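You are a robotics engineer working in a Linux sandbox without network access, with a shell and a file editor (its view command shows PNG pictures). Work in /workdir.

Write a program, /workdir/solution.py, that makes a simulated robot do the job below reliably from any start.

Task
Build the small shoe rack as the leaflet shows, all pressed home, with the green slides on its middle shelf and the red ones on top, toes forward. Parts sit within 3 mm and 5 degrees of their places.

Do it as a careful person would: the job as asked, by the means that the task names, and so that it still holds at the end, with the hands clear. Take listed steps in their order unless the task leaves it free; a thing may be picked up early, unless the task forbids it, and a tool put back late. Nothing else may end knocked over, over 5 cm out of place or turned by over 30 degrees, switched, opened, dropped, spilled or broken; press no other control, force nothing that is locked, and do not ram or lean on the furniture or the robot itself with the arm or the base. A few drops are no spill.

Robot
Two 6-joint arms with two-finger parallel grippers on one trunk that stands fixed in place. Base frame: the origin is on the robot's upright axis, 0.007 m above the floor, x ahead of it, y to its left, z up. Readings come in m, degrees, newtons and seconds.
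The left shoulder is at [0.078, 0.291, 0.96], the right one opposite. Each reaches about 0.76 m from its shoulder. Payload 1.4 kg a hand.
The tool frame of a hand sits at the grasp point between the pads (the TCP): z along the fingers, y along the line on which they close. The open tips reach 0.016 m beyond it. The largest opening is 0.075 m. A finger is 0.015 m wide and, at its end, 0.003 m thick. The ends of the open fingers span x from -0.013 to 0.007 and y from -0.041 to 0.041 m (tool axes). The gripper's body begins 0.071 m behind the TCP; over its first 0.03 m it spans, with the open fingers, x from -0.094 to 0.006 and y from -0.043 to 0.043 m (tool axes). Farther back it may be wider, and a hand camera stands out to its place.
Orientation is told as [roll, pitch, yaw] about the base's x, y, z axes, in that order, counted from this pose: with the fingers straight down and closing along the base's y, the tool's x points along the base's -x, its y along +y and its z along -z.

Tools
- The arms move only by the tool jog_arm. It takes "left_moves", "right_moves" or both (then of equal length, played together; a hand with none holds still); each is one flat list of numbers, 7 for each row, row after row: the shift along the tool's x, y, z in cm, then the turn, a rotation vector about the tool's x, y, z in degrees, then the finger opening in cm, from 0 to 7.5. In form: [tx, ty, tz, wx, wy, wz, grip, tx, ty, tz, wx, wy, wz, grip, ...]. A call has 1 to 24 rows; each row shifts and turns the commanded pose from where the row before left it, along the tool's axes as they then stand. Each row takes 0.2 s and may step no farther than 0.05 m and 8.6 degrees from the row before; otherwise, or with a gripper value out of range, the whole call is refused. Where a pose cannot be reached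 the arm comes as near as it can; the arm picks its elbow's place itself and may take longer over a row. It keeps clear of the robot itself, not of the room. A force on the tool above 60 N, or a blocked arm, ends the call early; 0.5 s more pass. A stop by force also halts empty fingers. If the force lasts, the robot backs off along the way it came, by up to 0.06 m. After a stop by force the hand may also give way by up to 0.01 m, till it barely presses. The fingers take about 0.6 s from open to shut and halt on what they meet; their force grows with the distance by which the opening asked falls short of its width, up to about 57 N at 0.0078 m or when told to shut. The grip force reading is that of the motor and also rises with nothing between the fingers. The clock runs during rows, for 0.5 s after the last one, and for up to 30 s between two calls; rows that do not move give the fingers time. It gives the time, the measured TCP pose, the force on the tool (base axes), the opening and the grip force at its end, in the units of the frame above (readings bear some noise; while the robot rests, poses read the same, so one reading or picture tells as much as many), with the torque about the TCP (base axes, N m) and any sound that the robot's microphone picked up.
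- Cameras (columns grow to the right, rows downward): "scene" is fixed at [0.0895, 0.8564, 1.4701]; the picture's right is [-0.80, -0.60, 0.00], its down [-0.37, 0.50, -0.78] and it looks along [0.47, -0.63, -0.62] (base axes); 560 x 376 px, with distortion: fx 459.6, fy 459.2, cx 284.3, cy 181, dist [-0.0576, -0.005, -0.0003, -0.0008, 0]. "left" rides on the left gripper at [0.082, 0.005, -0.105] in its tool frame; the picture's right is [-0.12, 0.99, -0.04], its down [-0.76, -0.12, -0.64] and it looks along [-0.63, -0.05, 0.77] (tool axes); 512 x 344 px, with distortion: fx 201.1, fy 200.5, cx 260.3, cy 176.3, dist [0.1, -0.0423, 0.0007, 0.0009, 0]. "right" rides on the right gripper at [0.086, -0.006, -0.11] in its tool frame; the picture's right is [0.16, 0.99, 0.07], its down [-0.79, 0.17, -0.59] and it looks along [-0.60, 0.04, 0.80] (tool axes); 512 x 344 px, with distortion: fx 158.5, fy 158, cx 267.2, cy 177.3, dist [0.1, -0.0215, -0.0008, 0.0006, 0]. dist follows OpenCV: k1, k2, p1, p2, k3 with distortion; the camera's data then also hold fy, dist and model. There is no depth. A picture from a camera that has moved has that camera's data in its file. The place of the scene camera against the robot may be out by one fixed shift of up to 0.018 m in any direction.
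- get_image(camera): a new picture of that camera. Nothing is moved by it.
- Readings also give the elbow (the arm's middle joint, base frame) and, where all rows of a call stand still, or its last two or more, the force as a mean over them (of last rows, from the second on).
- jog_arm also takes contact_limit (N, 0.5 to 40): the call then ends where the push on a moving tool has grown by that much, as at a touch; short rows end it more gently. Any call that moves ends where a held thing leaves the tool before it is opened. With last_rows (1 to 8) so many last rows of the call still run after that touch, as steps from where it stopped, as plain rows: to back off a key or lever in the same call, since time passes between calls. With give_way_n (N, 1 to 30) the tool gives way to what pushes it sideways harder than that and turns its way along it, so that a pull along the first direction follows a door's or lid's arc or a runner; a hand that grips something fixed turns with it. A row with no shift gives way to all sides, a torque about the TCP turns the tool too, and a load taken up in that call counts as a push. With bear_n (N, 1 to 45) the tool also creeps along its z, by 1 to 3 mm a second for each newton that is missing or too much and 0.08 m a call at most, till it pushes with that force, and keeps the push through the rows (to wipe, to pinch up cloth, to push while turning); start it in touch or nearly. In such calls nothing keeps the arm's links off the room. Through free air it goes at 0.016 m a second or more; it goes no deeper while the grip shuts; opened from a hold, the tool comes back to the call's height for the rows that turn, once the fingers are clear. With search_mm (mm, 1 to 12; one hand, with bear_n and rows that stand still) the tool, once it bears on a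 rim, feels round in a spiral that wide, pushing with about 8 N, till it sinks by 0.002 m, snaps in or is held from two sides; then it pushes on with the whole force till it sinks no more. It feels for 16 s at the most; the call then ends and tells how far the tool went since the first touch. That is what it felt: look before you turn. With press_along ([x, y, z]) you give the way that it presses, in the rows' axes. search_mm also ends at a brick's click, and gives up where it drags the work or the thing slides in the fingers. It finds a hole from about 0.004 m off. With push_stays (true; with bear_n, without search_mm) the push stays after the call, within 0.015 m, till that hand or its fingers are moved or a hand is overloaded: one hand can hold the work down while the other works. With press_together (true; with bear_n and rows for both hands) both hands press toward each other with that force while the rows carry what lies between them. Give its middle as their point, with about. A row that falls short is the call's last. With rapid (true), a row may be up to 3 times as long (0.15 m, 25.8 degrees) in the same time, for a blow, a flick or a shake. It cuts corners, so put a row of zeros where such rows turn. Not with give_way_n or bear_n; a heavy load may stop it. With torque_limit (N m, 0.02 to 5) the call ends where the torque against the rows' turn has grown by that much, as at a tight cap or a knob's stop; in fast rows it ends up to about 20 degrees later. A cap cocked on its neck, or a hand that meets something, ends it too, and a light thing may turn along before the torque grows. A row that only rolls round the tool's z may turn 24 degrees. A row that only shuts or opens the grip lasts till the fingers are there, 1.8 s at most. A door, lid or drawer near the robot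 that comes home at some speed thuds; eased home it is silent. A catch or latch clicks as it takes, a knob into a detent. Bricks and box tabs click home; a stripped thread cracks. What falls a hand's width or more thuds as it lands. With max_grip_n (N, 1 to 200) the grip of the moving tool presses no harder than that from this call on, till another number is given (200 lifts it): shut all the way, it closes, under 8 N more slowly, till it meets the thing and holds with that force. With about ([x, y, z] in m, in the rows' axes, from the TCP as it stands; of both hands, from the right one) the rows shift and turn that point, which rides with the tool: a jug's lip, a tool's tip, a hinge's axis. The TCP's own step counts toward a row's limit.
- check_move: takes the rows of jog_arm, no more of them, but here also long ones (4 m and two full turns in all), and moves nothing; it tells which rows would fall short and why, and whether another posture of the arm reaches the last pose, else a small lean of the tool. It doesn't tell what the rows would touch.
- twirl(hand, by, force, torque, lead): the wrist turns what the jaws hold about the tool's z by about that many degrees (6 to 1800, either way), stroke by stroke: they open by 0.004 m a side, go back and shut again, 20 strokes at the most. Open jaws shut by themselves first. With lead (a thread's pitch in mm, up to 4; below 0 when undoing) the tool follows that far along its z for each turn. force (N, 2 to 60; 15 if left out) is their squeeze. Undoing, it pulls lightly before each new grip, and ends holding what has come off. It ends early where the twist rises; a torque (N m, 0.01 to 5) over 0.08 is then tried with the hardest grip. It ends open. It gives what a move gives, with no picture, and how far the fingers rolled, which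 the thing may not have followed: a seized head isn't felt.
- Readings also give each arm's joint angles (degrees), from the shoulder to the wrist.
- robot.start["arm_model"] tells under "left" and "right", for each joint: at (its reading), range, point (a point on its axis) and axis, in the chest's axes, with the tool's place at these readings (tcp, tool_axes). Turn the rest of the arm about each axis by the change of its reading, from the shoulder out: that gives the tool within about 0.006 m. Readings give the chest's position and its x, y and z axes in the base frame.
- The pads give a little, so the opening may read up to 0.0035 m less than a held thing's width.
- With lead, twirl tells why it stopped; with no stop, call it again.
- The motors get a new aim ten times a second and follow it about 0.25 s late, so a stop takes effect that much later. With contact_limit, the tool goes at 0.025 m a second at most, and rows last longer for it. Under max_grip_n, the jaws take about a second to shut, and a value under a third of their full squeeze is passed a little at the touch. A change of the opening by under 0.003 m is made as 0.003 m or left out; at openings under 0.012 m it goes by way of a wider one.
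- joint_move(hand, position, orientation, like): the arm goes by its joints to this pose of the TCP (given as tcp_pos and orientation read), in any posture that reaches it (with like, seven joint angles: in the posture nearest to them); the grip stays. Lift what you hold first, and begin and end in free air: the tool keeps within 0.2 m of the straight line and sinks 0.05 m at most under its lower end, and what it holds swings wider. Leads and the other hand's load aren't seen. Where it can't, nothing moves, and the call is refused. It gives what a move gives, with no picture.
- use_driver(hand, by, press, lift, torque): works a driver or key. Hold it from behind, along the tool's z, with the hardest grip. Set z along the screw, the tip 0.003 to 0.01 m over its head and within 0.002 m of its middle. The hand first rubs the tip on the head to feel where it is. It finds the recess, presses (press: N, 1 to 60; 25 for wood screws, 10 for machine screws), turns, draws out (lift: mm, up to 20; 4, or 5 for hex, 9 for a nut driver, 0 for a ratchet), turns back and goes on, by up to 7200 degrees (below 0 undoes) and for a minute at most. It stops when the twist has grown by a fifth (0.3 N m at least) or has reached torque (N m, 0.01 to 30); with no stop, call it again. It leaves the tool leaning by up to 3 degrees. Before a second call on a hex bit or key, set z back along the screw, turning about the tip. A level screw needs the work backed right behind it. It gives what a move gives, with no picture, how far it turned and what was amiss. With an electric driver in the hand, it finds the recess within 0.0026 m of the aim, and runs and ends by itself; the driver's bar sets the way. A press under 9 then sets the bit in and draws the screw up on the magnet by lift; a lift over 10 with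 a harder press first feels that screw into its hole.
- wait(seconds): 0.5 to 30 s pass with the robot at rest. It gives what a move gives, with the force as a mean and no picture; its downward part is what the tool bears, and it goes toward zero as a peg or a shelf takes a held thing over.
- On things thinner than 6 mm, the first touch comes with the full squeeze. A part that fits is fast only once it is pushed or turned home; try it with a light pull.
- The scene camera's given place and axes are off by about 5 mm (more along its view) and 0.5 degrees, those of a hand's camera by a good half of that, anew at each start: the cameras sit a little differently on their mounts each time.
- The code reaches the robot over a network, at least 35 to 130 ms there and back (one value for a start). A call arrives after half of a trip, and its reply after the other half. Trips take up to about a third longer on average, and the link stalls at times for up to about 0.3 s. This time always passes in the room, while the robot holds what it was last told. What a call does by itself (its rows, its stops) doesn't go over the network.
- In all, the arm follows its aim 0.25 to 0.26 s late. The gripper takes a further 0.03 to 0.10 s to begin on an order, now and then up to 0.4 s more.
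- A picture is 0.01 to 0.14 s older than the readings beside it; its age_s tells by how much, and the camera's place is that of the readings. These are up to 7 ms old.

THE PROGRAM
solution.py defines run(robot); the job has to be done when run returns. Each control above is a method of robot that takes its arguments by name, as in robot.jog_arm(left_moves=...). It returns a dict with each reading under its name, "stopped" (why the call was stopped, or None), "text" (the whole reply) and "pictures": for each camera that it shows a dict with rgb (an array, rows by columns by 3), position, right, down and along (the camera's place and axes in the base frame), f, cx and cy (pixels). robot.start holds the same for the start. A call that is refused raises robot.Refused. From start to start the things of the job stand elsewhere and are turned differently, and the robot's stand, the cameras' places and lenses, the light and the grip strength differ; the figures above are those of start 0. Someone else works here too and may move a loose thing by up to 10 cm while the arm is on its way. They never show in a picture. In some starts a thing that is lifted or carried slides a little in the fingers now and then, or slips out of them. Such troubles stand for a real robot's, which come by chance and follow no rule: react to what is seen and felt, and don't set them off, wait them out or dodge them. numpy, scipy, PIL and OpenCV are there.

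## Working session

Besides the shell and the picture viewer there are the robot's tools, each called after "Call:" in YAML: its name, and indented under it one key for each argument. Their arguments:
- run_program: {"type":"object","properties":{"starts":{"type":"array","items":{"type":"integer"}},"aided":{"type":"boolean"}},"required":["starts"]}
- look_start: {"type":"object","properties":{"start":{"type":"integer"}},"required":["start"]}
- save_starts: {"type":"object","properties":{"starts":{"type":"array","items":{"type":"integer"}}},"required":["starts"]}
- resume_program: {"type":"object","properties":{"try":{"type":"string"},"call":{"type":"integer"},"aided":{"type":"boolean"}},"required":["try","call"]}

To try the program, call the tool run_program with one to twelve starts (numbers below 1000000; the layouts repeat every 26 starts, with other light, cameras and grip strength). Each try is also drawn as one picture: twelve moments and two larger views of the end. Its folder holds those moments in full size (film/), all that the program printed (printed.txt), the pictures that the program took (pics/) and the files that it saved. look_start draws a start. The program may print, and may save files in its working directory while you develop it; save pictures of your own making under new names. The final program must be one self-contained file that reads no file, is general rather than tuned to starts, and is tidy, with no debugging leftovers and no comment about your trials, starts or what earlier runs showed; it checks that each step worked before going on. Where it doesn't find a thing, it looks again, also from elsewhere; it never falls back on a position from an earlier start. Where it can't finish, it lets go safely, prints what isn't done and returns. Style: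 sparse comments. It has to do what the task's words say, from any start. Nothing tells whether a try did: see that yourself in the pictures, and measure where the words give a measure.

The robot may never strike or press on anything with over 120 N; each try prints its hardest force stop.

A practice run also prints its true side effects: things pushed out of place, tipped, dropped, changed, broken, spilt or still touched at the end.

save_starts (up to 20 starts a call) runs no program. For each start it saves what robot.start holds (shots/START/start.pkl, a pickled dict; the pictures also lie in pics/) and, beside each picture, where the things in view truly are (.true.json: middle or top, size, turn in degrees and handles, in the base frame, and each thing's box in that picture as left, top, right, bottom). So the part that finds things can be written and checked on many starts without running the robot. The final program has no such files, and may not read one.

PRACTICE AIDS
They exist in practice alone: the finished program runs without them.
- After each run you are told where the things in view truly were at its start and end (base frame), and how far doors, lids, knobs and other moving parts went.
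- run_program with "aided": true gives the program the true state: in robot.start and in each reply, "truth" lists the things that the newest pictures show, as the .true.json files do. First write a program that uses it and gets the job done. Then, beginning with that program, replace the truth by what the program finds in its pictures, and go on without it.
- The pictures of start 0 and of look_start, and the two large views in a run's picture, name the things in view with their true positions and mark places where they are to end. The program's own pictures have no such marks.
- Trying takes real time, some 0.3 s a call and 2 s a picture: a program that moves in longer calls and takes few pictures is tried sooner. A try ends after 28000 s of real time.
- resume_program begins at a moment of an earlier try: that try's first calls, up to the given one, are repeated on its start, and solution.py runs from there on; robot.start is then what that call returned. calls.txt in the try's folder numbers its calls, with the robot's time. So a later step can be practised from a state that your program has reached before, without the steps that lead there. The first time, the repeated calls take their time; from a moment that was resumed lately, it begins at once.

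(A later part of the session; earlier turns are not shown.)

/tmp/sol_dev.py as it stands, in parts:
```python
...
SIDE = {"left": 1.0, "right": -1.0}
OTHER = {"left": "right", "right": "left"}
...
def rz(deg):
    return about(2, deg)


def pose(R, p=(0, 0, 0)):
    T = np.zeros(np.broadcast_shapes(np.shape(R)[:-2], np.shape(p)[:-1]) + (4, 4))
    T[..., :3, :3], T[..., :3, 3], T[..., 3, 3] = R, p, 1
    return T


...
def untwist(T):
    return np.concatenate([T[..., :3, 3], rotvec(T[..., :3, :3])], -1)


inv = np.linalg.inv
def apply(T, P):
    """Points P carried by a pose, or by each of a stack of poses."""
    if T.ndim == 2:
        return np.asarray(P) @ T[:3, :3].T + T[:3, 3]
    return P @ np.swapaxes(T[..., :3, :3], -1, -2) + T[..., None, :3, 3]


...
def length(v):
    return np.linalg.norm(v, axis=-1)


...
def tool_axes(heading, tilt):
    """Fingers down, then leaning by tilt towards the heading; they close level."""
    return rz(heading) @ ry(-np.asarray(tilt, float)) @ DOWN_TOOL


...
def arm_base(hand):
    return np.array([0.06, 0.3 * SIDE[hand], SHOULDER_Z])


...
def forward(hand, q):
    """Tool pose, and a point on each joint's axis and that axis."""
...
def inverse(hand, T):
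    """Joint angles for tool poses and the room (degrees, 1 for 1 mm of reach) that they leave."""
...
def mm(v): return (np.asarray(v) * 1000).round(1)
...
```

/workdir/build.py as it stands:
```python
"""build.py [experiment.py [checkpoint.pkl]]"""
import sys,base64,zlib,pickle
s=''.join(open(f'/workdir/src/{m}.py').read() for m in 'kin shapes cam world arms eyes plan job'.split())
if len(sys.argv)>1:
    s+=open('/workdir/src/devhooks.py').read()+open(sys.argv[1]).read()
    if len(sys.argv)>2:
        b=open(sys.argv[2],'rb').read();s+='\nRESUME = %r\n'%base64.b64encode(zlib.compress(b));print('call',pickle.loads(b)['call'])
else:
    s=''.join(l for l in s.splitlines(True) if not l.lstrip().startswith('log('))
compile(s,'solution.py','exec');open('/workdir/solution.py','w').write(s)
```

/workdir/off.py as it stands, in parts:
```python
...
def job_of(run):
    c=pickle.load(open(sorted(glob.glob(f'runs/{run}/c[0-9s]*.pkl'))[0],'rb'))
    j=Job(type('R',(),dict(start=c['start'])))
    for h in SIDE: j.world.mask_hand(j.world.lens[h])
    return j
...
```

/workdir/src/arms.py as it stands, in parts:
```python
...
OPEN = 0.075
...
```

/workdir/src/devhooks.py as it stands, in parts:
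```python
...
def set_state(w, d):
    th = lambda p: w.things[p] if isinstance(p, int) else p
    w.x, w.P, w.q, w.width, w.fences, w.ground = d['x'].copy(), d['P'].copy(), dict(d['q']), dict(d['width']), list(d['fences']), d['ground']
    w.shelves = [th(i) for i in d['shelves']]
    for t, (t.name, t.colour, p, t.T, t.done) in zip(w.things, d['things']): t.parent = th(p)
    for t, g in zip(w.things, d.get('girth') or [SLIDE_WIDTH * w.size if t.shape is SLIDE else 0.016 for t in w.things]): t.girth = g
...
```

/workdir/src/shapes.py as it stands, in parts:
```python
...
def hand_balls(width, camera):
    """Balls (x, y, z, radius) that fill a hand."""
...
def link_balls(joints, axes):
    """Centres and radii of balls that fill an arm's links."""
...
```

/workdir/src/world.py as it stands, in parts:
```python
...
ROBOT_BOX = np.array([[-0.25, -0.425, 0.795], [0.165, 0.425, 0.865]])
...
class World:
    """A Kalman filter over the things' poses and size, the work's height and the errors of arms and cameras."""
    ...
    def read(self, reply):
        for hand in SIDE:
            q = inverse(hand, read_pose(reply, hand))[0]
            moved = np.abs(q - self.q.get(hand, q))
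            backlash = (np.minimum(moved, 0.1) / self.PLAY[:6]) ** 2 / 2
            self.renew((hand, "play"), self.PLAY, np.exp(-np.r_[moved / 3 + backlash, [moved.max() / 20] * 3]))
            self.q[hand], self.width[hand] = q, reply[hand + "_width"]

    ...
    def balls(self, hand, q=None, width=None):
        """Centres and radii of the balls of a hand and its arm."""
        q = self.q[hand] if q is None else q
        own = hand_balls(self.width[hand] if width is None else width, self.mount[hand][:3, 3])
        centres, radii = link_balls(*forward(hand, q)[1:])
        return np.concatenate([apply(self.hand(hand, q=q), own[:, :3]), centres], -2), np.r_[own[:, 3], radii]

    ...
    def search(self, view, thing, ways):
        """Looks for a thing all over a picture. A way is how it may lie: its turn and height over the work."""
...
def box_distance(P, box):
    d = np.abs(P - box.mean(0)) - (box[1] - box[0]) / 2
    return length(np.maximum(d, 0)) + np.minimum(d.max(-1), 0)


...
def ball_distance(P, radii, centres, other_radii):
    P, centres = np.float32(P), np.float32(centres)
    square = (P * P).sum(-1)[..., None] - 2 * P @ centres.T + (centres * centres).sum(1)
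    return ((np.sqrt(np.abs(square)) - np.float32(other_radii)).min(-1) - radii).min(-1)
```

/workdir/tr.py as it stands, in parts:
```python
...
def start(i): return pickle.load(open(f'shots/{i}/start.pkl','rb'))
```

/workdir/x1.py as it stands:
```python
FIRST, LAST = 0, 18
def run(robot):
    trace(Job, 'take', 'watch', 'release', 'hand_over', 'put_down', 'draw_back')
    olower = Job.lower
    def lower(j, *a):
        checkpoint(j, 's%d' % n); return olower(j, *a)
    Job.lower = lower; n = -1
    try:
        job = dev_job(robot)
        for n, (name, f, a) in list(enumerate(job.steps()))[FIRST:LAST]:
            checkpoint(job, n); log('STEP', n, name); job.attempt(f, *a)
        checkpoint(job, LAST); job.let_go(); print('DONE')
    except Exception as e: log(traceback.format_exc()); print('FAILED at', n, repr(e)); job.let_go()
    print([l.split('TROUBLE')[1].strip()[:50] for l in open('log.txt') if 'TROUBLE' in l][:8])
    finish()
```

```bash
cd /workdir && cat src/devhooks.py | head -110; cat lg.sh; ls runs/038_start214 ; ls runs/038_start214/pics | wc -l; head -5 runs/038_start214/calls.txt | cut -c1-200; cat sheet.py
```

```text
# ---- dev only
import sys, pickle, time, traceback, copy
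np.set_printoptions(precision=4, suppress=True, linewidth=200)
LOG = dict(t=0.0, n=0, truth=[], views=[], calls=[], moves=[])
def log(*a):
    if a[0] != '  view': flush()
    print('[%5.0f #%d]' % (LOG['t'], len(LOG['calls'])), *a, file=open('log.txt', 'a'))
def mm(v): return (np.asarray(v) * 1000).round(1)
def pd(T): d = untwist(T); return '%s %s' % (mm(d[:3]), np.degrees(d[3:]).round(2))
class Spy:
    def __init__(s, r): s.r = r; s.start = r.start; s.Refused = r.Refused; LOG['truth'] = r.start.get('truth') or []; 
    def jog_arm(s, **k):
        r = s.r.jog_arm(**k); LOG['t'] = r['time']
        ex = [l for l in r['text'].split('\n') if not l.startswith(('left_', 'right_', 'time', 'chest', 'stops so', 'stopped')) and 'joints allow' not in l]
        if ex or r['stopped']: log('ROBOT', r['stopped'], ex)
        LOG['calls'].append({a: b for a, b in r.items() if a not in ('pictures', 'truth', 'text')})
        return r
    def joint_move(s, **k):
        try: r = s.r.joint_move(**k)
        except s.Refused as e: log('ROBOT refused', e); LOG['calls'].append(k); raise
        LOG['t'] = r['time']; LOG['calls'].append({a: b for a, b in r.items() if a not in ('pictures', 'truth', 'text')})
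        if r['stopped']: log('ROBOT', r['stopped'])
        return r
    def get_image(s, **k):
        r = s.r.get_image(**k); LOG['truth'] = r.get('truth') or []; LOG['calls'].append(k); return r
def state(w):
    ix = lambda p: w.things.index(p) if isinstance(p, Thing) else p
    return dict(x=w.x.copy(), P=w.P.copy(), q=dict(w.q), width=dict(w.width), fences=list(w.fences), ground=getattr(w, 'ground', None), shelves=[ix(t) for t in w.shelves],
                things=[(t.name, t.colour, ix(t.parent), t.T, t.done) for t in w.things], girth=[t.girth for t in w.things])
def flush():
    for v in LOG['views']:
        im = cv2.resize(v.rgb, None, fx=2, fy=2, interpolation=cv2.INTER_CUBIC)
        for ok, f in v.drawn:
            for u, m in zip(f.uv, f.met): cv2.circle(im, tuple(int(a) for a in u * 2 + 1), 1, ((0, 255, 0) if ok else (255, 255, 0)) if m else (255, 0, 0), -1)
        cv2.imwrite('o%03d.jpg' % v.n, (im if v.camera == 'scene' else im[::-1, ::-1])[..., ::-1])
        log('  view', v.n, v.camera, ' '.join(v.notes))
    LOG['views'] = []
def hook():
    ov, om, ol, os_, osend = World.view, World.match, World.locate, World.search, Arms.send
    def view(w, camera, picture):
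        any(u.notes for u in LOG['views']) and flush(); v = ov(w, camera, picture); LOG['n'] += 1; v.n = LOG['n']; v.drawn = []; v.notes = []; LOG['views'].append(v)
        pickle.dump(dict(cam=camera, pic=picture, state=state(w), truth=LOG['truth'], t=LOG['t'], call=len(LOG['calls'])), open('v%03d.pkl' % v.n, 'wb'))
        return v
    def match(w, v, t): w.last = om(w, v, t); return w.last
    def locate(w, v, t, *a, **k):
        r = ol(w, v, t, *a, **k); f = w.last
        if f and hasattr(v, 'notes'):
            v.notes.append('%s%s%d(%d,%.2f,%.1f)' % ('' if r else '!', t.name[:2] if 'block' not in t.name else 'BL', w.things.index(t), f.count, f.share, getattr(f, 'surprise', 0)))
            if f.count: v.drawn.append((r, f))
        return r
    def search(w, v, t, *a, **k):
        r = os_(w, v, t, *a, **k)
        if hasattr(v, 'notes'):
            v.notes.append('S:%s%d=%s' % (t.name[:2], w.things.index(t), r and '%d,%.2f' % (t.fit.count, t.fit.share)))
            if r: v.drawn.append((r, t.fit))
        return r
    def send(a, paths, *r, **k):
        flush(); a0, q0 = dict(a.aim), dict(a.world.q)
        try: osend(a, paths, *r, **k)
        finally: LOG['moves'] += [(h, sys._getframe(1).f_code.co_name, a0[h], q0[h], a.aim[h], a.world.q[h], np.array(p), a.force[h], LOG['t']) for h, p in paths.items()]
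    World.view, World.match, World.locate, World.search, Arms.send = view, match, locate, search, send
def compare(w, truth):
    out = []
    for t in w.known():
        T = w.place(t); c = apply(T, t.shape.middle * w.size)
        o = [u for u in truth if t.name in u['name'] and ('block' in t.name) == ('block' in u['name'])]
        if o and t.shape is not TUBE:
            u = min(o, key=lambda u: length(c - u['centre']))
            out.append('%s %s %.1f' % (t.name[:3], mm(c - u['centre']).round(0), wrap(yaw_of(T) - u['yaw'], 360 if t.shape is SLIDE else 180)))
    return ' | '.join(out)

def set_state(w, d):
    th = lambda p: w.things[p] if isinstance(p, int) else p
    w.x, w.P, w.q, w.width, w.fences, w.ground = d['x'].copy(), d['P'].copy(), dict(d['q']), dict(d['width']), list(d['fences']), d['ground']
    w.shelves = [th(i) for i in d['shelves']]
    for t, (t.name, t.colour, p, t.T, t.done) in zip(w.things, d['things']): t.parent = th(p)
    for t, g in zip(w.things, d.get('girth') or [SLIDE_WIDTH * w.size if t.shape is SLIDE else 0.016 for t in w.things]): t.girth = g
def checkpoint(job, name):
    a = job.arms; log('CHECKPOINT', name)
    pickle.dump(dict(state=state(job.world), arms={k: v for k, v in vars(a).items() if k not in ('robot', 'world', 'reply')}, start={k: v for k, v in a.robot.start.items() if k != 'truth'}, call=len(LOG['calls'])), open('c%s.pkl' % name, 'wb'))
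def dev_job(robot):
    hook(); robot = Spy(robot)
    if 'RESUME' not in globals():
        job = Job(robot); job.eyes.survey(); flush()
        if robot.start.get('truth'): log(compare(job.world, robot.start['truth']), job.world.size)
        return job
    import base64, zlib
    c = pickle.loads(zlib.decompress(base64.b64decode(RESUME))); robot.start = c['start']; LOG['calls'] = [None] * c['call']
    job = Job(robot)
    for h in SIDE: job.world.mask_hand(job.world.lens[h])
    set_state(job.world, c['state']); vars(job.arms).update(c['arms'])
    return job
def trace(cls, *names):
    def wrap_(f, n):
        def g(s, *a, **k):
            flush(); log('>', n, *[x if isinstance(x, str) else '%s%d' % (x.name, s.world.things.index(x)) if isinstance(x, Thing) else 'tilt %.0f' % (180 - tilt_of(x.T)) if isinstance(x, Grip) else '' for x in a])
            return f(s, *a, **k)
        return g
    for n in names: setattr(cls, n, wrap_(getattr(cls, n), n))
def finish():
    flush(); pickle.dump(LOG['calls'], open('calls.pkl', 'wb')); pickle.dump(LOG['moves'], open('moves.pkl', 'wb')); import resource; print('cpu %.0f MB %d' % (time.process_time(), resource.getrusage(0).ru_maxrss // 1024))
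# lg.sh run from to [v]
if [ -z "$4" ]; then F="  view"; else F=XXXX; fi
awk -v a=$2 -v b=$3 '{t=substr($0,2,5)+0} t>=a && t<=b' runs/$1/log.txt | grep -v "CHECKPOINT\|$F" | grep -v "view [0-9]* [a-z]* *$" | cut -c1-150
calls.txt
film
film.png
pics
printed.txt
solution.py
514
1 6.0 s joint_move
2 7.9 s jog_arm
3 8.7 s joint_move
4 11.5 s jog_arm
5 11.5 s get_image
import sys,cv2,numpy as np,glob
ims=[];cols=2;W=800
for a in sys.argv[1:]:
    if a.startswith('c='): cols=int(a[2:]);W=1600//cols
    elif 'start' in a: d='runs/'+a
    else: ims.append(cv2.imread('%s/o%03d.jpg'%(d,int(a))))
ims=[cv2.resize(i,(W,W*344//512),interpolation=cv2.INTER_AREA) for i in ims];ims+=[ims[0]*0]*(-len(ims)%cols)
cv2.imwrite('v/a.png',np.vstack([np.hstack(ims[i:i+cols]) for i in range(0,len(ims),cols)]))
```

```bash
cd /workdir && python build.py x1.py && ls runs | sed 's/_start.*//' | sort -u | tr '\n' ' '; for r in 02 030 031 032 033; do rm -f runs/${r}*/v*.pkl; done; du -sh runs; nproc; free -g | head -2
```

```text
003 004 005 006 007 008 009 010 011 012 013 014 015 016 017 018 019 020 021 022 023 024 025 027 029 030 031 032 033 034 035 036 037 038 20G	runs
2
               total        used        free      shared  buff/cache   available
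Mem:               3           0           2           0           0           3
```

Call:
run_program:
  starts: [209,214]
  aided: true

```text
start 209: the program ran to its end; ended at 1085 s after 816 calls; force stops 0; side effects: none; picture: runs/039_start209/film.png
truly, at the start (base frame, m): small blue shelf middle [0.575, 0.02, 0.762], turned -113.0 degrees; small green slide middle [0.519, 0.422, 0.772], turned 8.0 degrees; small green slide middle [0.567, -0.358, 0.772], turned 155.0 degrees; small red slide middle [0.7, 0.387, 0.772], turned 173.0 degrees; small red slide middle [0.41, -0.319, 0.772], turned 16.0 degrees; small cream shelf middle [0.579, 0.269, 0.762], turned -9.0 degrees; small pink shelf middle [0.532, -0.217, 0.762], turned -18.0 degrees; short tube middle [0.467, 0.157, 0.815], turned -175.0 degrees; short tube middle [0.51, 0.14, 0.815], turned 137.0 degrees; short tube middle [0.442, 0.094, 0.815], turned 102.0 degrees; short tube middle [0.485, 0.077, 0.815], turned 43.0 degrees; short tube middle [0.417, 0.031, 0.815], turned 92.0 degrees; short tube middle [0.46, 0.014, 0.815], turned 175.0 degrees; short tube middle [0.392, -0.032, 0.815], turned 71.0 degrees; short tube middle [0.435, -0.049, 0.815], turned 85.0 degrees; tube block middle [0.451, 0.054, 0.76], turned -112.0 degrees
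truly, at the end (base frame, m): small blue shelf middle [0.57, 0.022, 0.762], turned -112.0 degrees; small green slide middle [0.591, 0.072, 0.927], turned 159.0 degrees; small green slide middle [0.55, -0.029, 0.927], turned 158.0 degrees; small red slide middle [0.59, 0.072, 1.052], turned 158.0 degrees; small red slide middle [0.549, -0.029, 1.052], turned 158.0 degrees; small cream shelf middle [0.57, 0.022, 0.888], turned -112.0 degrees; small pink shelf middle [0.57, 0.022, 1.013], turned 68.0 degrees; short tube middle [0.676, 0.123, 0.826], turned -131.0 degrees; short tube middle [0.564, 0.168, 0.826], turned -177.0 degrees; short tube middle [0.577, -0.124, 0.826], turned 72.0 degrees; short tube middle [0.676, 0.123, 0.952], turned 11.0 degrees; short tube middle [0.465, -0.079, 0.826], turned 107.0 degrees; short tube middle [0.564, 0.168, 0.952], turned 160.0 degrees; short tube middle [0.577, -0.124, 0.952], turned 41.0 degrees; short tube middle [0.465, -0.079, 0.952], turned 145.0 degrees
DONE
[]
cpu 136 MB 399

start 214: the program ran to its end; ended at 922 s after 712 calls; force stops 0; side effects: none; picture: runs/039_start214/film.png
truly, at the start (base frame, m): small blue shelf middle [0.426, 0.019, 0.775], turned 80.0 degrees; small green slide middle [0.366, 0.446, 0.784], turned -17.0 degrees; small green slide middle [0.388, -0.333, 0.784], turned -7.0 degrees; small red slide middle [0.522, 0.412, 0.784], turned 174.0 degrees; small red slide middle [0.221, -0.33, 0.784], turned 171.0 degrees; small cream shelf middle [0.364, 0.323, 0.769], turned 171.0 degrees; small pink shelf middle [0.348, -0.21, 0.775], turned 173.0 degrees; short tube middle [0.274, -0.046, 0.826], turned -25.0 degrees; short tube middle [0.231, -0.031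, 0.826], turned -78.0 degrees; short tube middle [0.295, 0.018, 0.826], turned -58.0 degrees; short tube middle [0.252, 0.032, 0.826], turned -132.0 degrees; short tube middle [0.316, 0.081, 0.826], turned 110.0 degrees; short tube middle [0.273, 0.095, 0.826], turned 48.0 degrees; short tube middle [0.337, 0.144, 0.826], turned 86.0 degrees; short tube middle [0.294, 0.159, 0.826], turned 83.0 degrees; tube block middle [0.284, 0.057, 0.773], turned 72.0 degrees
truly, at the end (base frame, m): small blue shelf middle [0.424, 0.019, 0.775], turned 80.0 degrees; small green slide middle [0.414, -0.033, 0.937], turned 170.0 degrees; small green slide middle [0.432, 0.073, 0.937], turned 171.0 degrees; small red slide middle [0.414, -0.033, 1.061], turned 171.0 degrees; small red slide middle [0.221, -0.33, 0.784], turned 171.0 degrees; small cream shelf middle [0.424, 0.019, 0.899], turned 80.0 degrees; small pink shelf middle [0.424, 0.019, 1.023], turned -100.0 degrees; short tube middle [0.387, 0.159, 0.962], turned 59.0 degrees; short tube middle [0.342, -0.1, 0.962], turned -129.0 degrees; short tube middle [0.46, -0.12, 0.962], turned -78.0 degrees; short tube middle [0.342, -0.1, 0.838], turned 164.0 degrees; short tube middle [0.387, 0.159, 0.838], turned 59.0 degrees; short tube middle [0.505, 0.139, 0.962], turned 117.0 degrees; short tube middle [0.46, -0.12, 0.838], turned -40.0 degrees; short tube middle [0.505, 0.139, 0.838], turned 167.0 degrees
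FAILED at 15 Trouble('a move ended early: out of reach')
['a move ended early: out of reach', 'a move ended early: out of reach', 'a move ended early: out of reach', 'a move ended early: out of reach', 'a move ended early: out of reach', 'a move ended early: out of reach', 'a move ended early: out of reach']
cpu 127 MB 427
```

```bash
cd /workdir && grep -n "ROBOT\|STEP 15\|TROUBLE" runs/039_start214/log.txt | cut -c1-420 | head -20; sed -n 95,197p src/kin.py
```

```text
40:[   71 #48] ROBOT None ['heard: snap']
79:[  121 #92] ROBOT None ['heard: snap']
111:[  160 #128] ROBOT None ['heard: snap']
142:[  206 #165] ROBOT None ['heard: snap']
192:[  290 #228] ROBOT None ['heard: snap']
318:[  487 #375] ROBOT None ['heard: snap']
351:[  532 #413] ROBOT None ['heard: snap']
382:[  575 #450] ROBOT None ['heard: snap']
416:[  622 #490] ROBOT None ['heard: snap']
498:[  739 #583] ROBOT None ['heard: snap']
536:[  790 #625] STEP 15 a red slide
538:[  799 #626] ROBOT None ["right hand out of reach, approached as far as the arm can: row 11 (row 11: the arm would meet the robot's body; short by 0.004 m and 1.0 degrees)"]
539:[  799 #627] TROUBLE a move ended early: out of reach
545:[  816 #637] ROBOT None ["right hand out of reach, approached as far as the arm can: row 6 (row 6: the arm would meet the robot's body; short by 0.004 m and 0.0 degrees)"]
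546:[  816 #638] TROUBLE a move ended early: out of reach
552:[  832 #648] ROBOT None ["right hand out of reach, approached as far as the arm can: row 7 (row 7: the arm would meet the robot's body; short by 0.022 m and 2.0 degrees)"]
553:[  832 #649] TROUBLE a move ended early: out of reach
559:[  849 #659] ROBOT None ["right hand out of reach, approached as far as the arm can: row 6 (row 6: the arm would meet the robot's body; short by 0.004 m and 0.0 degrees)"]
560:[  849 #660] TROUBLE a move ended early: out of reach
562:[  851 #662] ROBOT refused it found no way there; nothing moved
def tilt_of(T):
    return np.degrees(np.arccos(np.clip(T[..., 2, 2], -1, 1)))


def wrap(deg, period=360.0):
    return (deg + period / 2) % period - period / 2


def gap(A, B):
    """Distance (m) and angle (degrees) between two poses."""
    cos = ((A[..., :3, :3] * B[..., :3, :3]).sum((-1, -2)) - 1) / 2
    return length(A[..., :3, 3] - B[..., :3, 3]), np.degrees(np.arccos(np.clip(cos, -1, 1)))


def blend(A, B, t):
    t = np.asarray(t, float)[..., None]
    turn = rotvec(A[:3, :3].T @ B[:3, :3])
    return pose(A[:3, :3] @ rot(turn * t), A[:3, 3] + t * (B[:3, 3] - A[:3, 3]))


def point_motion(P):
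    """For each point, the matrix that turns a small twist into its shift."""
    return np.concatenate([np.tile(np.eye(3), (len(P), 1, 1)), np.cross(P[:, None], np.eye(3))], 2)


def tool_axes(heading, tilt):
    """Fingers down, then leaning by tilt towards the heading; they close level."""
    return rz(heading) @ ry(-np.asarray(tilt, float)) @ DOWN_TOOL


def combinations(*values):
    return [a.ravel() for a in np.meshgrid(*values, indexing="ij")]


# ---------------------------------------------------------------- arm geometry

SHOULDER_Z, UPPER_ARM, WRIST_LINK = 0.96, 0.264, 0.074
FOREARM, FOREARM_BEND = np.hypot(0.245, 0.06), np.arctan2(0.06, 0.245)
TCP_FROM_WRIST = np.array([0.044, 0.0, 0.1663])
JOINT_LOW = np.array([-148.0, -88, 2, -88, -88, -118])
JOINT_HIGH = np.array([148.0, 118, 175, 88, 88, 118])
JOINT_STIFFNESS = np.array([225.0, 225, 240, 13, 11, 10])
LEVEL_TOOL = np.array([[0.0, 0, 1], [0, 1, 0], [-1, 0, 0]])


def arm_base(hand):
    return np.array([0.06, 0.3 * SIDE[hand], SHOULDER_Z])


def bearing(hand, p):
    d = p - arm_base(hand)
    return np.degrees(np.arctan2(d[..., 1], d[..., 0]))


def forward(hand, q):
    """Tool pose, and a point on each joint's axis and that axis."""
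    q = np.moveaxis(np.asarray(q, float), -1, 0)
    swing = rz(q[0])
    shoulder = arm_base(hand) + 0.02 * swing[..., 0]
    elbow = shoulder + UPPER_ARM * (swing @ ry(q[1]))[..., 2]
    fore = elbow + swing @ ry(q[1] + q[2] - 90) @ [0.245, 0, 0.06]
    link = swing @ ry(q[1] + q[2] + q[3] - 90)
    wrist = fore + WRIST_LINK * link[..., 0]
    R = link @ rz(q[4]) @ rx(q[5]) @ LEVEL_TOOL
    points = np.stack([shoulder - 0.02 * swing[..., 0], shoulder, elbow, fore, wrist, wrist], -2)
    axes = np.stack([swing[..., 2], swing[..., 1], swing[..., 1], swing[..., 1], link[..., 2], R[..., 2]], -2)
    return pose(R, wrist + R @ TCP_FROM_WRIST), points, axes


def joint_room(q):
    return np.minimum(q - JOINT_LOW, JOINT_HIGH - q).min(-1)


def effort(change):
    return length(change * [1, 1, 1, 0.6, 0.5, 0.3])


def inverse(hand, T):
    """Joint angles for tool poses and the room (degrees, 1 for 1 mm of reach) that they leave."""
    w = T[..., :3, 3] - T[..., :3, :3] @ TCP_FROM_WRIST - arm_base(hand)
    swing = np.degrees(np.arctan2(w[..., 1], w[..., 0]))
    M = rz(-swing) @ T[..., :3, :3] @ LEVEL_TOOL.T
    pitch = np.arctan2(-M[..., 2, 0], M[..., 0, 0])
    r = length(w[..., :2]) - 0.02 - WRIST_LINK * np.cos(pitch)
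    h = w[..., 2] + WRIST_LINK * np.sin(pitch)
    d = np.hypot(r, h)
    bend = np.arccos(np.clip((d * d - UPPER_ARM ** 2 - FOREARM ** 2) / (2 * UPPER_ARM * FOREARM), -1, 1))
    lean = np.arctan2(r, h) - np.arctan2(FOREARM * np.sin(bend), UPPER_ARM + FOREARM * np.cos(bend))
    bend = bend + FOREARM_BEND
    q = np.degrees(np.stack([np.radians(swing), lean, bend, pitch - lean - bend + np.pi / 2,
                             np.arcsin(np.clip(M[..., 1, 0], -1, 1)), np.arctan2(-M[..., 1, 2], M[..., 1, 1])], -1))
    return q, np.minimum(joint_room(q), 1000 * (UPPER_ARM + FOREARM - d))


def yielding(hand, q, point):
    """How far the joints' aims have to lead them (degrees) for each newton that a point of the hand bears down with."""
    _, joints, axes = forward(hand, q)
    return np.degrees(-np.cross(axes, point[..., None, :] - joints)[..., 2] / JOINT_STIFFNESS)


def read_pose(reply, hand):
    R = Rotation.from_euler("xyz", reply[hand + "_orientation"], degrees=True).as_matrix()
    return pose(R @ DOWN_TOOL, reply[hand + "_tcp_pos"])
```

```bash
cd /workdir && grep -h -o "(row [0-9]*: [a-z' ]*" runs/*/log.txt | sed 's/row [0-9]*//' | sort | uniq -c; grep -l "would meet" runs/*/log.txt; sed -n 120,183p src/shapes.py; cat > t27.py <<'E'
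exec(open('off.py').read())
run=sys.argv[1];j=job_of(run);w=j.world
c=pickle.load(open(f'runs/{run}/c15.pkl','rb'));set_state(w,c['state'])
for m in pickle.load(open(f'runs/{run}/moves.pkl','rb')):
    if int(round(m[-1])) in map(int,sys.argv[2:]):
        print(m[0],m[1],m[-1])
        for n,q in enumerate(m[6]):
            C,r=w.balls(m[0],q,OPEN);d=box_distance(C,ROBOT_BOX)-r;k=d.argmin();T=forward(m[0],q)[0]
            print(n+1,q.round(0),T[:3,3].round(3),'box',k,mm(d[k]),C[k].round(3))
E
python t27.py 039_start214 799 816
```

```text
      1 (: joint 
      8 (: the arm would meet the robot's body
runs/039_start214/log.txt
TUBE = Shape([np.vstack([ring(TUBE_RADIUS, 0), ring(TUBE_RADIUS, TUBE_LENGTH)])], 0.002, 0.002,
             [[[-0.0075, -0.0075, 0], [0.0075, 0.0075, TUBE_LENGTH]]])
BLOCK = Shape([box_corners(*BLOCK_BOX)], 0.003, 0.004, [BLOCK_BOX])
SLIDE = Shape(slide_pieces(), 0.0025, 0.005, [[[-SLIDE_HALF, -0.022, 0], [SLIDE_HALF, 0.022, SOLE]],
                                             [[STRAP[0], -0.027, 0], [STRAP[1], 0.027, 0.032]],
                                             [[STRAP[0], -0.018, 0], [STRAP[1], 0.018, SLIDE_HEIGHT]]])

# A finger's sections along the tool's z: where its back edge lies and how thick it is at its front.
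FINGER_Z = np.array([-0.072, -0.056, -0.040, -0.020, -0.008, 0.0, 0.007, 0.013, 0.016])
FINGER_BACK = np.array([-0.068, -0.056, -0.0437, -0.0304, -0.023, -0.0178, -0.0114, -0.0059, -0.002])
FINGER_THICK = np.array([0.029, 0.028, 0.0198, 0.0111, 0.0069, 0.0057, 0.0045, 0.0034, 0.003])
FINGER_FRONT = 0.005
FINGERTIP = np.array([0.003, 0, 0.016])
FINGER_GAP = np.array([[x, 0, z] for z, back in zip(FINGER_Z[::2], FINGER_BACK[::2]) for x in (back, FINGER_FRONT)])
FINGER_BALLS, UPPER_ARM_BALLS = 36, slice(-13, -8)


def finger_edges(width):
    z = np.linspace(-0.039, 0.0125, 24)
    rows = []
    for side in (1, -1):
        back = np.stack([np.interp(z, FINGER_Z, FINGER_BACK), 0 * z + side * width / 2, z], 1)
        outer = np.stack([0 * z + FINGER_FRONT, side * (width / 2 + np.interp(z, FINGER_Z, FINGER_THICK)), z], 1)
        for P, way in ((back, -side), (outer, side)):
            rows.append(np.c_[P, unit(np.gradient(P, axis=0)), np.tile([0, way, 0, 0], (len(z), 1))])
        rows.append([[0.0043, side * (width / 2 + 0.0013), 0.016, 0, 1, 0, 0.6, 0, 0.8, 0]] * 3)
    return np.vstack(rows)


def hand_pieces(width):
    """Convex pieces of a hand that its own camera sees."""
    pieces = [box_corners((-0.094, -0.052, -0.094), (0.006, 0.052, -0.066)),
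              box_corners((-0.08, -0.04, -0.16), (-0.004, 0.04, -0.09))]
    for side in (1, -1):
        y = side * width / 2
        cuts = np.array([[[back, y, z], [FINGER_FRONT, y, z], [FINGER_FRONT, y + side * thick, z]]
                         for z, back, thick in zip(FINGER_Z, FINGER_BACK, FINGER_THICK)])
        pieces += [cuts[:4].reshape(-1, 3), cuts[3:].reshape(-1, 3)]
    return pieces


def hand_balls(width, camera):
    """Balls (x, y, z, radius) that fill a hand."""
    balls = []
    for z in (0.0135, 0.005, -0.006, -0.019, -0.035, -0.057):
        back, thick = np.interp(z, FINGER_Z, FINGER_BACK), np.interp(z, FINGER_Z, FINGER_THICK)
        for x, r in ((FINGER_FRONT - thick / 2, thick / 2), (back / 2, thick / 3), (back + thick / 4, thick / 4)):
            balls += [[x, side * (width / 2 + r), z, r + 0.001] for side in (1, -1)]
    balls += [[x, y, -0.085, 0.018] for x in (-0.08, -0.044, -0.008) for y in (-0.034, 0, 0.034)]
    balls += [[-0.044, 0, z, 0.036] for z in (-0.11, -0.14)]
    balls += [[*(camera + [0.006, 0, -0.016]), 0.02]]
    balls += [[x, camera[1] / 2, -0.127, 0.01] for x in (0.01, 0.035, 0.06)]
    return np.array(balls)


def link_balls(joints, axes):
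    """Centres and radii of balls that fill an arm's links."""
    _, shoulder, elbow, fore, wrist, _ = np.moveaxis(joints, -2, 0)
    ahead, motor = unit(fore - elbow), 0.06 * axes[..., 4, :]
    crook = elbow + 0.045 * ahead + 0.05 * np.cross(ahead, axes[..., 1, :])
    centres = [shoulder + t * (elbow - shoulder) for t in (0.2, 0.4, 0.6, 0.8, 1)]
    centres += [crook + t * (fore - crook) for t in (0, 0.25, 0.5, 0.75, 1)]
    centres += [wrist, wrist + motor, (fore + wrist) / 2 + motor]
    return np.stack(centres, -2), np.array([0.046] * 7 + [0.04] * 6)
right travel 799.3
1 [ 17. -17.  77.  65.  -0. -35.] [ 0.357 -0.233  1.221] box 51 99.6 [ 0.065 -0.299  1.011]
2 [ 15. -16.  83.  63.  -0. -31.] [ 0.366 -0.244  1.181] box 51 99.8 [ 0.065 -0.299  1.011]
3 [ 12. -15.  90.  61.  -0. -28.] [ 0.37  -0.255  1.14 ] box 51 100.0 [ 0.066 -0.299  1.011]
4 [ 10. -14.  96.  59.  -0. -25.] [ 0.368 -0.268  1.099] box 51 100.1 [ 0.067 -0.299  1.011]
5 [  7. -14. 102.  57.  -1. -22.] [ 0.361 -0.281  1.059] box 51 100.3 [ 0.067 -0.299  1.011]
6 [  4. -13. 109.  55.  -1. -19.] [ 0.35  -0.294  1.02 ] box 51 100.5 [ 0.068 -0.299  1.011]
7 [  2. -12. 115.  54.  -1. -16.] [ 0.333 -0.305  0.983] box 51 100.6 [ 0.069 -0.3    1.012]
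8 [ -1. -11. 122.  52.  -1. -12.] [ 0.311 -0.315  0.948] box 51 100.8 [ 0.07  -0.3    1.012]
9 [ -3. -11. 128.  50.  -1.  -9.] [ 0.285 -0.323  0.916] box 51 100.9 [ 0.07  -0.301  1.012]
10 [ -6. -10. 134.  48.  -1.  -6.] [ 0.255 -0.328  0.887] box 7 93.5 [ 0.261 -0.368  0.88 ]
11 [ -8.  -9. 141.  47.  -1.  -3.] [ 0.223 -0.33   0.861] box 13 54.6 [ 0.224 -0.37   0.865]
12 [-10.  -9. 144.  46.  -1.  -1.] [ 0.205 -0.33   0.85 ] box 19 35.3 [ 0.207 -0.372  0.867]
right travel 815.6
1 [-14.  -3.  96.  68.   8. -20.] [ 0.346 -0.362  1.031] box 51 101.7 [ 0.077 -0.304  1.013]
2 [-13.  -4. 105.  64.   6. -16.] [ 0.328 -0.357  0.993] box 51 101.7 [ 0.076 -0.304  1.013]
3 [-12.  -5. 114.  60.   4. -12.] [ 0.307 -0.35   0.957] box 51 101.6 [ 0.075 -0.303  1.013]
4 [-11.  -7. 123.  56.   3.  -9.] [ 0.282 -0.344  0.923] box 51 101.5 [ 0.074 -0.303  1.012]
5 [-11.  -8. 131.  52.   1.  -5.] [ 0.254 -0.338  0.892] box 1 88.6 [ 0.256 -0.376  0.875]
6 [-10.  -9. 140.  48.  -1.  -2.] [ 0.223 -0.332  0.864] box 13 53.3 [ 0.223 -0.372  0.868]
7 [-10.  -9. 144.  46.  -1.  -1.] [ 0.206 -0.329  0.851] box 19 35.7 [ 0.207 -0.371  0.869]
```

View /workdir/runs/039_start214/film.png

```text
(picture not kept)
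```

```bash
cd /workdir && cat > x4.py <<'E'
def run(robot):
    w = World(robot.start); rng = np.random.default_rng(int(1e4*abs(robot.start['left_tcp_pos'][1]))); out = []
    for hand in SIDE:
        n = 40000
        x, y, z, heading, tilt, roll = rng.uniform([0.1, -0.15, 0.76, -150, -30, -120], [0.34, 0.6, 1.2, 150, 100, 120], (n, 6)).T
        roll[::2] = 0; tilt[::3] *= 0.3
        q, room = inverse(hand, pose(tool_axes(heading, tilt) @ rz(roll), np.c_[x, SIDE[hand] * y, z]))
        for goal in q[room > 2][:500]:
            path = np.linspace(w.q[hand], goal, 25); T = forward(hand, path)[0]; s = untwist(inv(T[:-1]) @ T[1:])
            rows = np.c_[100 * s[:, :3], np.degrees(s[:, 3:]), np.full(24, 7.5)]
            try: r = robot.check_move(**{hand + '_moves': rows.ravel().tolist()})
            except robot.Refused as e: print(e); continue
            out.append((hand, path[1:], r['text']))
    pickle.dump(dict(out=out, mount=w.mount, q=w.q), open('probe.pkl', 'wb')); print(len(out), time.process_time())
E
python build.py x4.py
```

```text
(no output)
```

Call:
run_program:
  starts: [214]
  aided: true

```text
start 214: the program ran to its end; ended at 52 s after 1000 calls; force stops 0; side effects: none; picture: runs/040_start214/film.png
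truly, at the start (base frame, m): small blue shelf middle [0.426, 0.019, 0.775], turned 80.0 degrees; small green slide middle [0.366, 0.446, 0.784], turned -17.0 degrees; small green slide middle [0.388, -0.333, 0.784], turned -7.0 degrees; small red slide middle [0.522, 0.412, 0.784], turned 174.0 degrees; small red slide middle [0.221, -0.33, 0.784], turned 171.0 degrees; small cream shelf middle [0.364, 0.323, 0.769], turned 171.0 degrees; small pink shelf middle [0.348, -0.21, 0.775], turned 173.0 degrees; short tube middle [0.274, -0.046, 0.826], turned -25.0 degrees; short tube middle [0.231, -0.031, 0.826], turned -78.0 degrees; short tube middle [0.295, 0.018, 0.826], turned -58.0 degrees; short tube middle [0.252, 0.032, 0.826], turned -132.0 degrees; short tube middle [0.316, 0.081, 0.826], turned 110.0 degrees; short tube middle [0.273, 0.095, 0.826], turned 48.0 degrees; short tube middle [0.337, 0.144, 0.826], turned 86.0 degrees; short tube middle [0.294, 0.159, 0.826], turned 83.0 degrees; tube block middle [0.284, 0.057, 0.773], turned 72.0 degrees
truly, at the end (base frame, m): small blue shelf middle [0.426, 0.019, 0.775], turned 80.0 degrees; small green slide middle [0.366, 0.446, 0.784], turned -17.0 degrees; small green slide middle [0.388, -0.333, 0.784], turned -7.0 degrees; small red slide middle [0.522, 0.412, 0.784], turned 174.0 degrees; small red slide middle [0.221, -0.33, 0.784], turned 171.0 degrees; small cream shelf middle [0.364, 0.323, 0.769], turned 171.0 degrees; small pink shelf middle [0.348, -0.21, 0.775], turned 173.0 degrees; short tube middle [0.274, -0.046, 0.826], turned -25.0 degrees; short tube middle [0.231, -0.031, 0.826], turned -78.0 degrees; short tube middle [0.295, 0.018, 0.826], turned -58.0 degrees; short tube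 middle [0.252, 0.032, 0.826], turned -132.0 degrees; short tube middle [0.316, 0.081, 0.826], turned 110.0 degrees; short tube middle [0.273, 0.095, 0.826], turned 48.0 degrees; short tube middle [0.337, 0.144, 0.826], turned 86.0 degrees; short tube middle [0.294, 0.159, 0.826], turned 83.0 degrees; tube block middle [0.284, 0.057, 0.773], turned 72.0 degrees
1000 2.032158125
```

```bash
cd /workdir && cat > t28.py <<'E'
exec(open('off.py').read());import re,collections
d=pickle.load(open('runs/040_start214/probe.pkl','rb'))
print({h:d['mount'][h][:3,3] for h in SIDE})
C=collections.Counter(re.sub(r'[-0-9., ]*[0-9]','N',t)[:160] for _,_,t in d['out'])
for k,v in C.most_common(8): print(v,repr(k))
print([t for _,_,t in d['out'] if 'would' in t][:2])
E
python t28.py
```

```text
{'left': array([ 0.0845,  0.0074, -0.1098]), 'right': array([ 0.0836, -0.0106, -0.1084])}
699 'every row is in reach'
64 'left hand would fall short: rowN (rowN: the arm would meet the other arm; short byN m andN degrees; no clear posture reaches the last pose from here; it does wi'
52 "right hand would fall short: rowN (rowN: the arm would meet the robot's body; short byN m andN degrees; no clear posture reaches the last pose from here)"
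47 "left hand would fall short: rowN (rowN: the arm would meet the robot's body; short byN m andN degrees; no clear posture reaches the last pose from here)"
46 'left hand would fall short: rowN (rowN: the arm would meet the other arm; short byN m andN degrees; no clear posture reaches the last pose from here)'
38 "right hand would fall short: rowN (rowN: the arm would meet the robot's body; short byN m andN degrees; no clear posture reaches the last pose from here; it doe"
23 "left hand would fall short: rowN (rowN: the arm would meet the robot's body; short byN m andN degrees; no clear posture reaches the last pose from here; it does"
15 'left hand would fall short: rowN (rowN: the arm would meet the other arm; short byN m andN degrees; another posture of the arm reaches the last pose)'
["left hand would fall short: row 18, 19, 20, 21, 22, 23, 24 (row 18: the arm would meet the robot's body; short by 0.006 m and 1.0 degrees; no clear posture reaches the last pose from here)", "left hand would fall short: row 19, 20, 21, 22, 23, 24 (row 19: the arm would meet the robot's body; short by 0.011 m and 3.0 degrees; no clear posture reaches the last pose from here)"]
```

```bash
cd /workdir && cat > t28.py <<'E'
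exec(open('off.py').read());import re,collections
d=pickle.load(open('runs/040_start214/probe.pkl','rb'))
def balls(h,q):
    own=hand_balls(OPEN,d['mount'][h][:3,3]);T,J,A=forward(h,q);c,r=link_balls(J,A)
    return np.concatenate([apply(T,own[:,:3]),c],-2),np.r_[own[:,3],r]
S={'body':[],'other':[],'free':[]}
for h,p,t in d['out']:
    m=re.search(r"\(row (\d+): the arm would meet (the robot's body|the other arm); short by ([0-9.]+)",t)
    if m: n=int(m[1])-1;S['body' if 'body' in m[2] else 'other'].append((h,p[n],p[max(n-1,0)],float(m[3])));S['free']+=[(h,q) for q in p[:n]]
    elif 'every' in t: S['free']+=[(h,q) for q in p]
    else: print(t[:200])
print({k:len(v) for k,v in S.items()})
def feats(h,q):
    C,r=balls(h,q);H,hr=C[:-13],r[:-13];b=arm_base(h)
    box=box_distance(C,ROBOT_BOX)-r
    ax=np.hypot(length(H[:,:2]-b[:2]),np.maximum(H[:,2]-0.96,0))-hr
    ua=(length(H[:,None]-C[-13:-8])-hr[:,None]).min(1)
    o=ball_distance(C,r,*balls(OTHER[h],d['q'][OTHER[h]]))
    return [box.min(),ax.min(),ua.min(),o],(box.argmin(),ax.argmin(),ua.argmin()),H
if __name__=='__main__':
  for h,q,_,s in S['body'][::4]:
    f,k,H=feats(h,q);print(h[0],q.round(0),s,mm(f),[int(a) for a in k],mm(H[k[1]]-arm_base(h)).round())
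  F=np.array([feats(h,q)[0] for h,q in S['free']]);print(mm(np.percentile(F,[0,.1,.3,1],axis=0)))
  F=np.array([feats(h,q)[0] for h,q,*_ in S['other']]);print(mm(np.percentile(F[:,3],[0,10,50,90,100],axis=0)))
E
python t28.py
```

```text
{'body': 161, 'other': 140, 'free': 21734}
l [ 17. -29. 142.  67.   1.  57.] 0.006 [ 29.2  64.8  78.7 291.3] [1, 31, 31] [75. 26.  7.]
l [-28. -40. 138.  73.  -7.  55.] 0.006 [ 59.   62.7  67.  198.3] [1, 31, 31] [ 52. -44.  38.]
l [-47.  12. 136.  34.  -2. -83.] 0.01 [-10.3 183.5 197.2  44.8] [30, 30, 46] [ 110. -166.  -99.]
l [  9. -37. 133.  80.  -9.  48.] 0.005 [ 77.5  65.2  65.4 255.7] [0, 19, 31] [68. -9. 21.]
l [-49.  15. 132.  48.   9.  19.] 0.011 [-12.7 117.3  94.5  39.2] [25, 47, 47] [125. -57.  11.]
l [-52.  17. 130.  34.   2.   2.] 0.011 [ -7.4 125.9 118.   10.8] [31, 47, 47] [ 100. -107.  -32.]
l [-13.  -4. 151.  33.  18.   9.] 0.014 [ 16.2  45.9  64.3 213. ] [31, 47, 47] [ 60.  26. -12.]
l [-44. -15. 149.  22. -31. -19.] 0.006 [-4.6 82.1 92.7 90.3] [0, 47, 47] [ 27. -98.  -6.]
l [  0. -34. 133.  81.   1.  42.] 0.011 [ 79.4  60.4  61.7 249.8] [1, 13, 31] [64.  2.  6.]
l [ 72.  -9. 144.  45.   0. -22.] 0.004 [  8.5  62.6  59.6 324.7] [12, 47, 47] [62. 52. 16.]
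l [ 14.   8. 159.  13.   7.  94.] 0.012 [-12.6 118.4 149.  305.4] [31, 31, 46] [ 107.   79. -142.]
l [-52. -15. 165. -25. -17.  10.] 0.012 [-16.6 134.7 169.7  90.6] [47, 47, 46] [ 108. -110. -103.]
l [ 52.  -7. 159.   7.   0.  -2.] 0.012 [ -5.7  51.6 125.2 324.7] [47, 47, 47] [ 43.  58. -81.]
l [-68.   2. 128.  74.  16. -90.] 0.006 [ -7.7 112.  106.7  59.8] [1, 0, 30] [  45. -106.  -69.]
l [ 29. -28. 137.  67. -17.  -2.] 0.007 [ 41.6  70.   28.6 286. ] [0, 47, 47] [23.  1. 87.]
l [ 12. -27. 144.  65.  16. -70.] 0.005 [ 17.4  65.3  82.8 224.4] [0, 30, 30] [74. 30. -3.]
l [-24. -10. 137.  57.  -0.  -3.] 0.005 [  9.   64.5  33.4 159.4] [1, 47, 47] [ 59. -26.  55.]
l [ 47. -18. 150.  45. -12.  48.] 0.013 [-12.   99.1 118.5 313.7] [13, 31, 47] [ 98.  59. -51.]
r [-40. -19. 165. -23.  17.  -8.] 0.009 [-19.2 132.2 166.5 461.4] [47, 47, 46] [ 106. -109.  -98.]
r [-48. -35. 135.  81.   2.  61.] 0.01 [ 72.5  55.8  51.3 416.8] [1, 25, 31] [ 51. -31.  28.]
r [ 26.   6. 150.  28.  -0.  48.] 0.008 [ -3.5 110.7 132.1 308. ] [31, 31, 47] [ 116.   47. -116.]
r [ 67.  13. 116.  47.   2. -32.] 0.009 [-12.7 204.2 175.3 126.6] [0, 47, 47] [154. 161.  25.]
r [ 63.  18. 113.  38.   8. -17.] 0.008 [ -6.9 210.9 183.6  92.4] [12, 47, 47] [142. 182.  -7.]
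r [ -3. -36. 135.  78.  -1. -29.] 0.01 [ 69.2  61.9  68.4 416.9] [0, 18, 30] [67. 10.  9.]
r [ 66.   9. 122.  57.  -2.   7.] 0.006 [ -7.5 126.   88.8 154.4] [2, 47, 47] [ 54. 126.  51.]
r [ 70.  20. 109.  22.  16.  32.] 0.01 [ -6.7 269.4 237.   82.4] [1, 47, 47] [ 30. 288.  -5.]
r [-50. -25. 140.  63.  49. -38.] 0.01 [ 80.1  51.9  58.1 434.7] [13, 47, 47] [ 20. -67.  18.]
r [ 31. -31. 163.  31. -21.  51.] 0.008 [ -1.6  75.9 110.1 336.6] [25, 47, 46] [ 13.  95. -63.]
r [ 63.  23. 116.  26.   1.  -1.] 0.006 [ -5.9 211.  194.1  93.2] [30, 47, 47] [116. 200. -49.]
r [  4. -42. 130.  84.  -9. -20.] 0.01 [ 88.5  62.4  69.3 419.9] [51, 6, 24] [65. -3. 12.]
r [  5. -15. 162.   6. -23.  37.] 0.008 [-19.3  89.5 146.2 398.7] [47, 47, 46] [ 93.  58. -94.]
r [68. 31. 92. 53. -2. 25.] 0.009 [ -7.7 262.9 197.8  53.2] [6, 47, 47] [ 63. 275.  19.]
r [ 52. -14. 142.  40.  14. -30.] 0.006 [ -8.9 102.4 107.5 232.1] [0, 47, 47] [114.  44.  -1.]
r [-38. -40. 148.  46. -17.  32.] 0.003 [ 35.3  53.1  67.8 430.5] [1, 47, 47] [72.  3. 12.]
r [-41.  -4. 149.  29.  -1.  10.] 0.018 [  5.2  52.3  82.6 484.7] [19, 47, 47] [ 61. -38. -33.]
r [ 59.  12. 117.  54.  -3.   3.] 0.004 [ -7.7 149.5 113.3 128.5] [0, 47, 47] [ 89. 138.  44.]
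r [ 53.   2. 146.  28. -21.  76.] 0.01 [ -8.3 149.  168.2 221.6] [31, 31, 46] [ 112.  120. -100.]
r [ 57.  -0. 147.  -8. -34.  31.] 0.004 [-19.7 185.5 211.7 193.2] [47, 47, 46] [ 88. 186. -95.]
r [ 70.  34.  99.  60. -56.  94.] 0.005 [-30.5 296.3 247.7  87.2] [47, 31, 36] [171. 260. -54.]
r [ 63.  23. 122.  70.  -9. -76.] 0.006 [  0.2 140.1 135.9 165. ] [36, 4, 30] [110.  90. -97.]
r [ 61.  11. 129.  20.  12. -51.] 0.005 [ -0.4 247.9 239.3 135.7] [30, 47, 47] [208. 169. -46.]
[[-18.   51.4  35.8 -23.1]
 [ -6.   63.9  46.1 -14.4]
 [ -1.1  70.4  54.   -6.2]
 [  7.5  85.2  70.8   6.2]]
[-31.3 -21.3  -5.8   6.5  19.2]
```

```bash
cd /workdir && cat > t29.py <<'E'
__name__='x';exec(open('t28.py').read())
F=np.array([feats(h,q)[0] for h,q,*_ in S['body']]);G=np.array([feats(h,q)[0] for h,q in S['free'][::3]])
for a,u in((.066,.04),(.07,.045),(.074,.048)):
    f=lambda F:(F[:,0]<.006)|(F[:,1]<a)|(F[:,2]<u);print(a,u,(~f(F)).sum(),f(G).mean());print(mm(F[~f(F)]))
E
python t29.py; ls runs/038_start214/pics | sed -n '1,4p;300,304p'; awk '$2>370 && $2<520' runs/038_start214/calls.txt | awk '{printf "%s:%s%s ", $1,$2,substr($4,1,3)}'; cat runs/038_start214/pics/$(ls runs/038_start214/pics | grep json | head -1) | head -c 600
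```

```text
{'body': 161, 'other': 140, 'free': 21734}
0.066 0.04 8 0.01131815044858523
[[ 20.8  79.5  40.6 279.5]
 [ 14.3 212.7 221.8 140.4]
 [ 11.4 337.9 286.5  46.7]
 [ 13.2 144.5 167.9 322.2]
 [ 80.7  69.1  40.6 418.4]
 [ 26.9  71.6  90.1 367.4]
 [101.5 283.2 225.7 146.4]
 [  6.9 351.7 287.3  37.7]]
0.07 0.045 6 0.012422360248447204
[[ 14.3 212.7 221.8 140.4]
 [ 11.4 337.9 286.5  46.7]
 [ 13.2 144.5 167.9 322.2]
 [ 26.9  71.6  90.1 367.4]
 [101.5 283.2 225.7 146.4]
 [  6.9 351.7 287.3  37.7]]
0.074 0.048 5 0.01394064872325742
[[ 14.3 212.7 221.8 140.4]
 [ 11.4 337.9 286.5  46.7]
 [ 13.2 144.5 167.9 322.2]
 [101.5 283.2 225.7 146.4]
 [  6.9 351.7 287.3  37.7]]
000_left.json
000_left.png
000_right.json
000_right.png
336_left.png
338_right.json
338_right.png
339_left.json
339_left.png
290:371.4jog 291:372.4jog 292:372.4get 293:372.5get 294:374.5jog 295:374.6get 296:374.6get 297:377.1jog 298:377.1get 299:377.2get 300:381.0jog 301:383.1jog 302:385.6jog 303:385.7get 304:388.0jog 305:388.1get 306:390.3jog 307:390.4get 308:394.5jog 309:394.6get 310:394.6get 311:394.7get 312:396.9jog 313:399.9jog 314:399.9get 315:400.0get 316:404.3jog 317:404.3get 318:404.4get 319:409.0jog 320:409.1get 321:409.1get 322:414.6jog 323:414.6get 324:414.7get 325:420.5jog 326:421.3jog 327:421.3get 328:421.4get 329:427.2jog 330:429.0jog 331:429.0get 332:429.1get 333:431.8jog 334:431.8get 335:431.9get 336:431.9get 337:435.2jog 338:439.9jog 339:440.0get 340:440.1get 341:445.8jog 342:447.5jog 343:447.6get 344:447.6get 345:453.5jog 346:458.9jog 347:458.9get 348:459.0get 349:464.8jog 350:470.2jog 351:471.0jog 352:471.0get 353:471.1get 354:477.1jog 355:480.7jog 356:480.7get 357:480.8get 358:486.5jog 359:490.9jog 360:490.9get 361:491.0get 362:493.8jog 363:496.2jog 364:496.3get 365:496.3get 366:496.4get 367:498.8jog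 368:504.1jog 369:505.1jog 370:505.1get 371:505.2get 372:510.7jog 373:513.1jog 374:513.1get 375:513.2get 376:518.7jog {"position": [0.2454, 0.226, 1.1033], "right": [0.1385, 0.9862, 0.0902], "down": [0.7949, -0.1649, 0.5839], "along": [0.5907, -0.0092, -0.8068], "f": 160.0, "cx": 246.5, "cy": 170.8, "fy": 159.9, "dist": [0.0876, -0.0212, 0.0009, 0.0014, 0], "model": "radial", "age_s": 0.021}
```

```bash
cd /workdir && cat > pics.py <<'E'
"""pics.py [c=3] RUN call... : the pictures of those get_image calls"""
import sys,cv2,numpy as np,glob
ims=[];cols=3
for a in sys.argv[1:]:
    if a.startswith('c='): cols=int(a[2:])
    elif 'start' in a:
        F=[f for f in sorted(glob.glob(f'runs/{a}/pics/*.png')) if '/000_' not in f];G=[int(l.split()[0]) for l in open(f'runs/{a}/calls.txt') if 'get_image' in l];M=dict(zip(G,F))
    else:
        f=M[int(a)];im=cv2.resize(cv2.imread(f),(512,344));im=np.ascontiguousarray(im if 'scene' in f else im[::-1,::-1]);cv2.putText(im,a+f[f.rfind('_'):-4],(5,20),0,.6,(0,255,255),2);ims.append(im)
ims+=[ims[0]*0]*(-len(ims)%cols)
cv2.imwrite('v/a.png',np.vstack([np.hstack(ims[i:i+cols]) for i in range(0,len(ims),cols)]))
E
python pics.py 038_start214 298 303 307 309 310 311 314 315 317 318 323 324
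```

```text
(no output)
```

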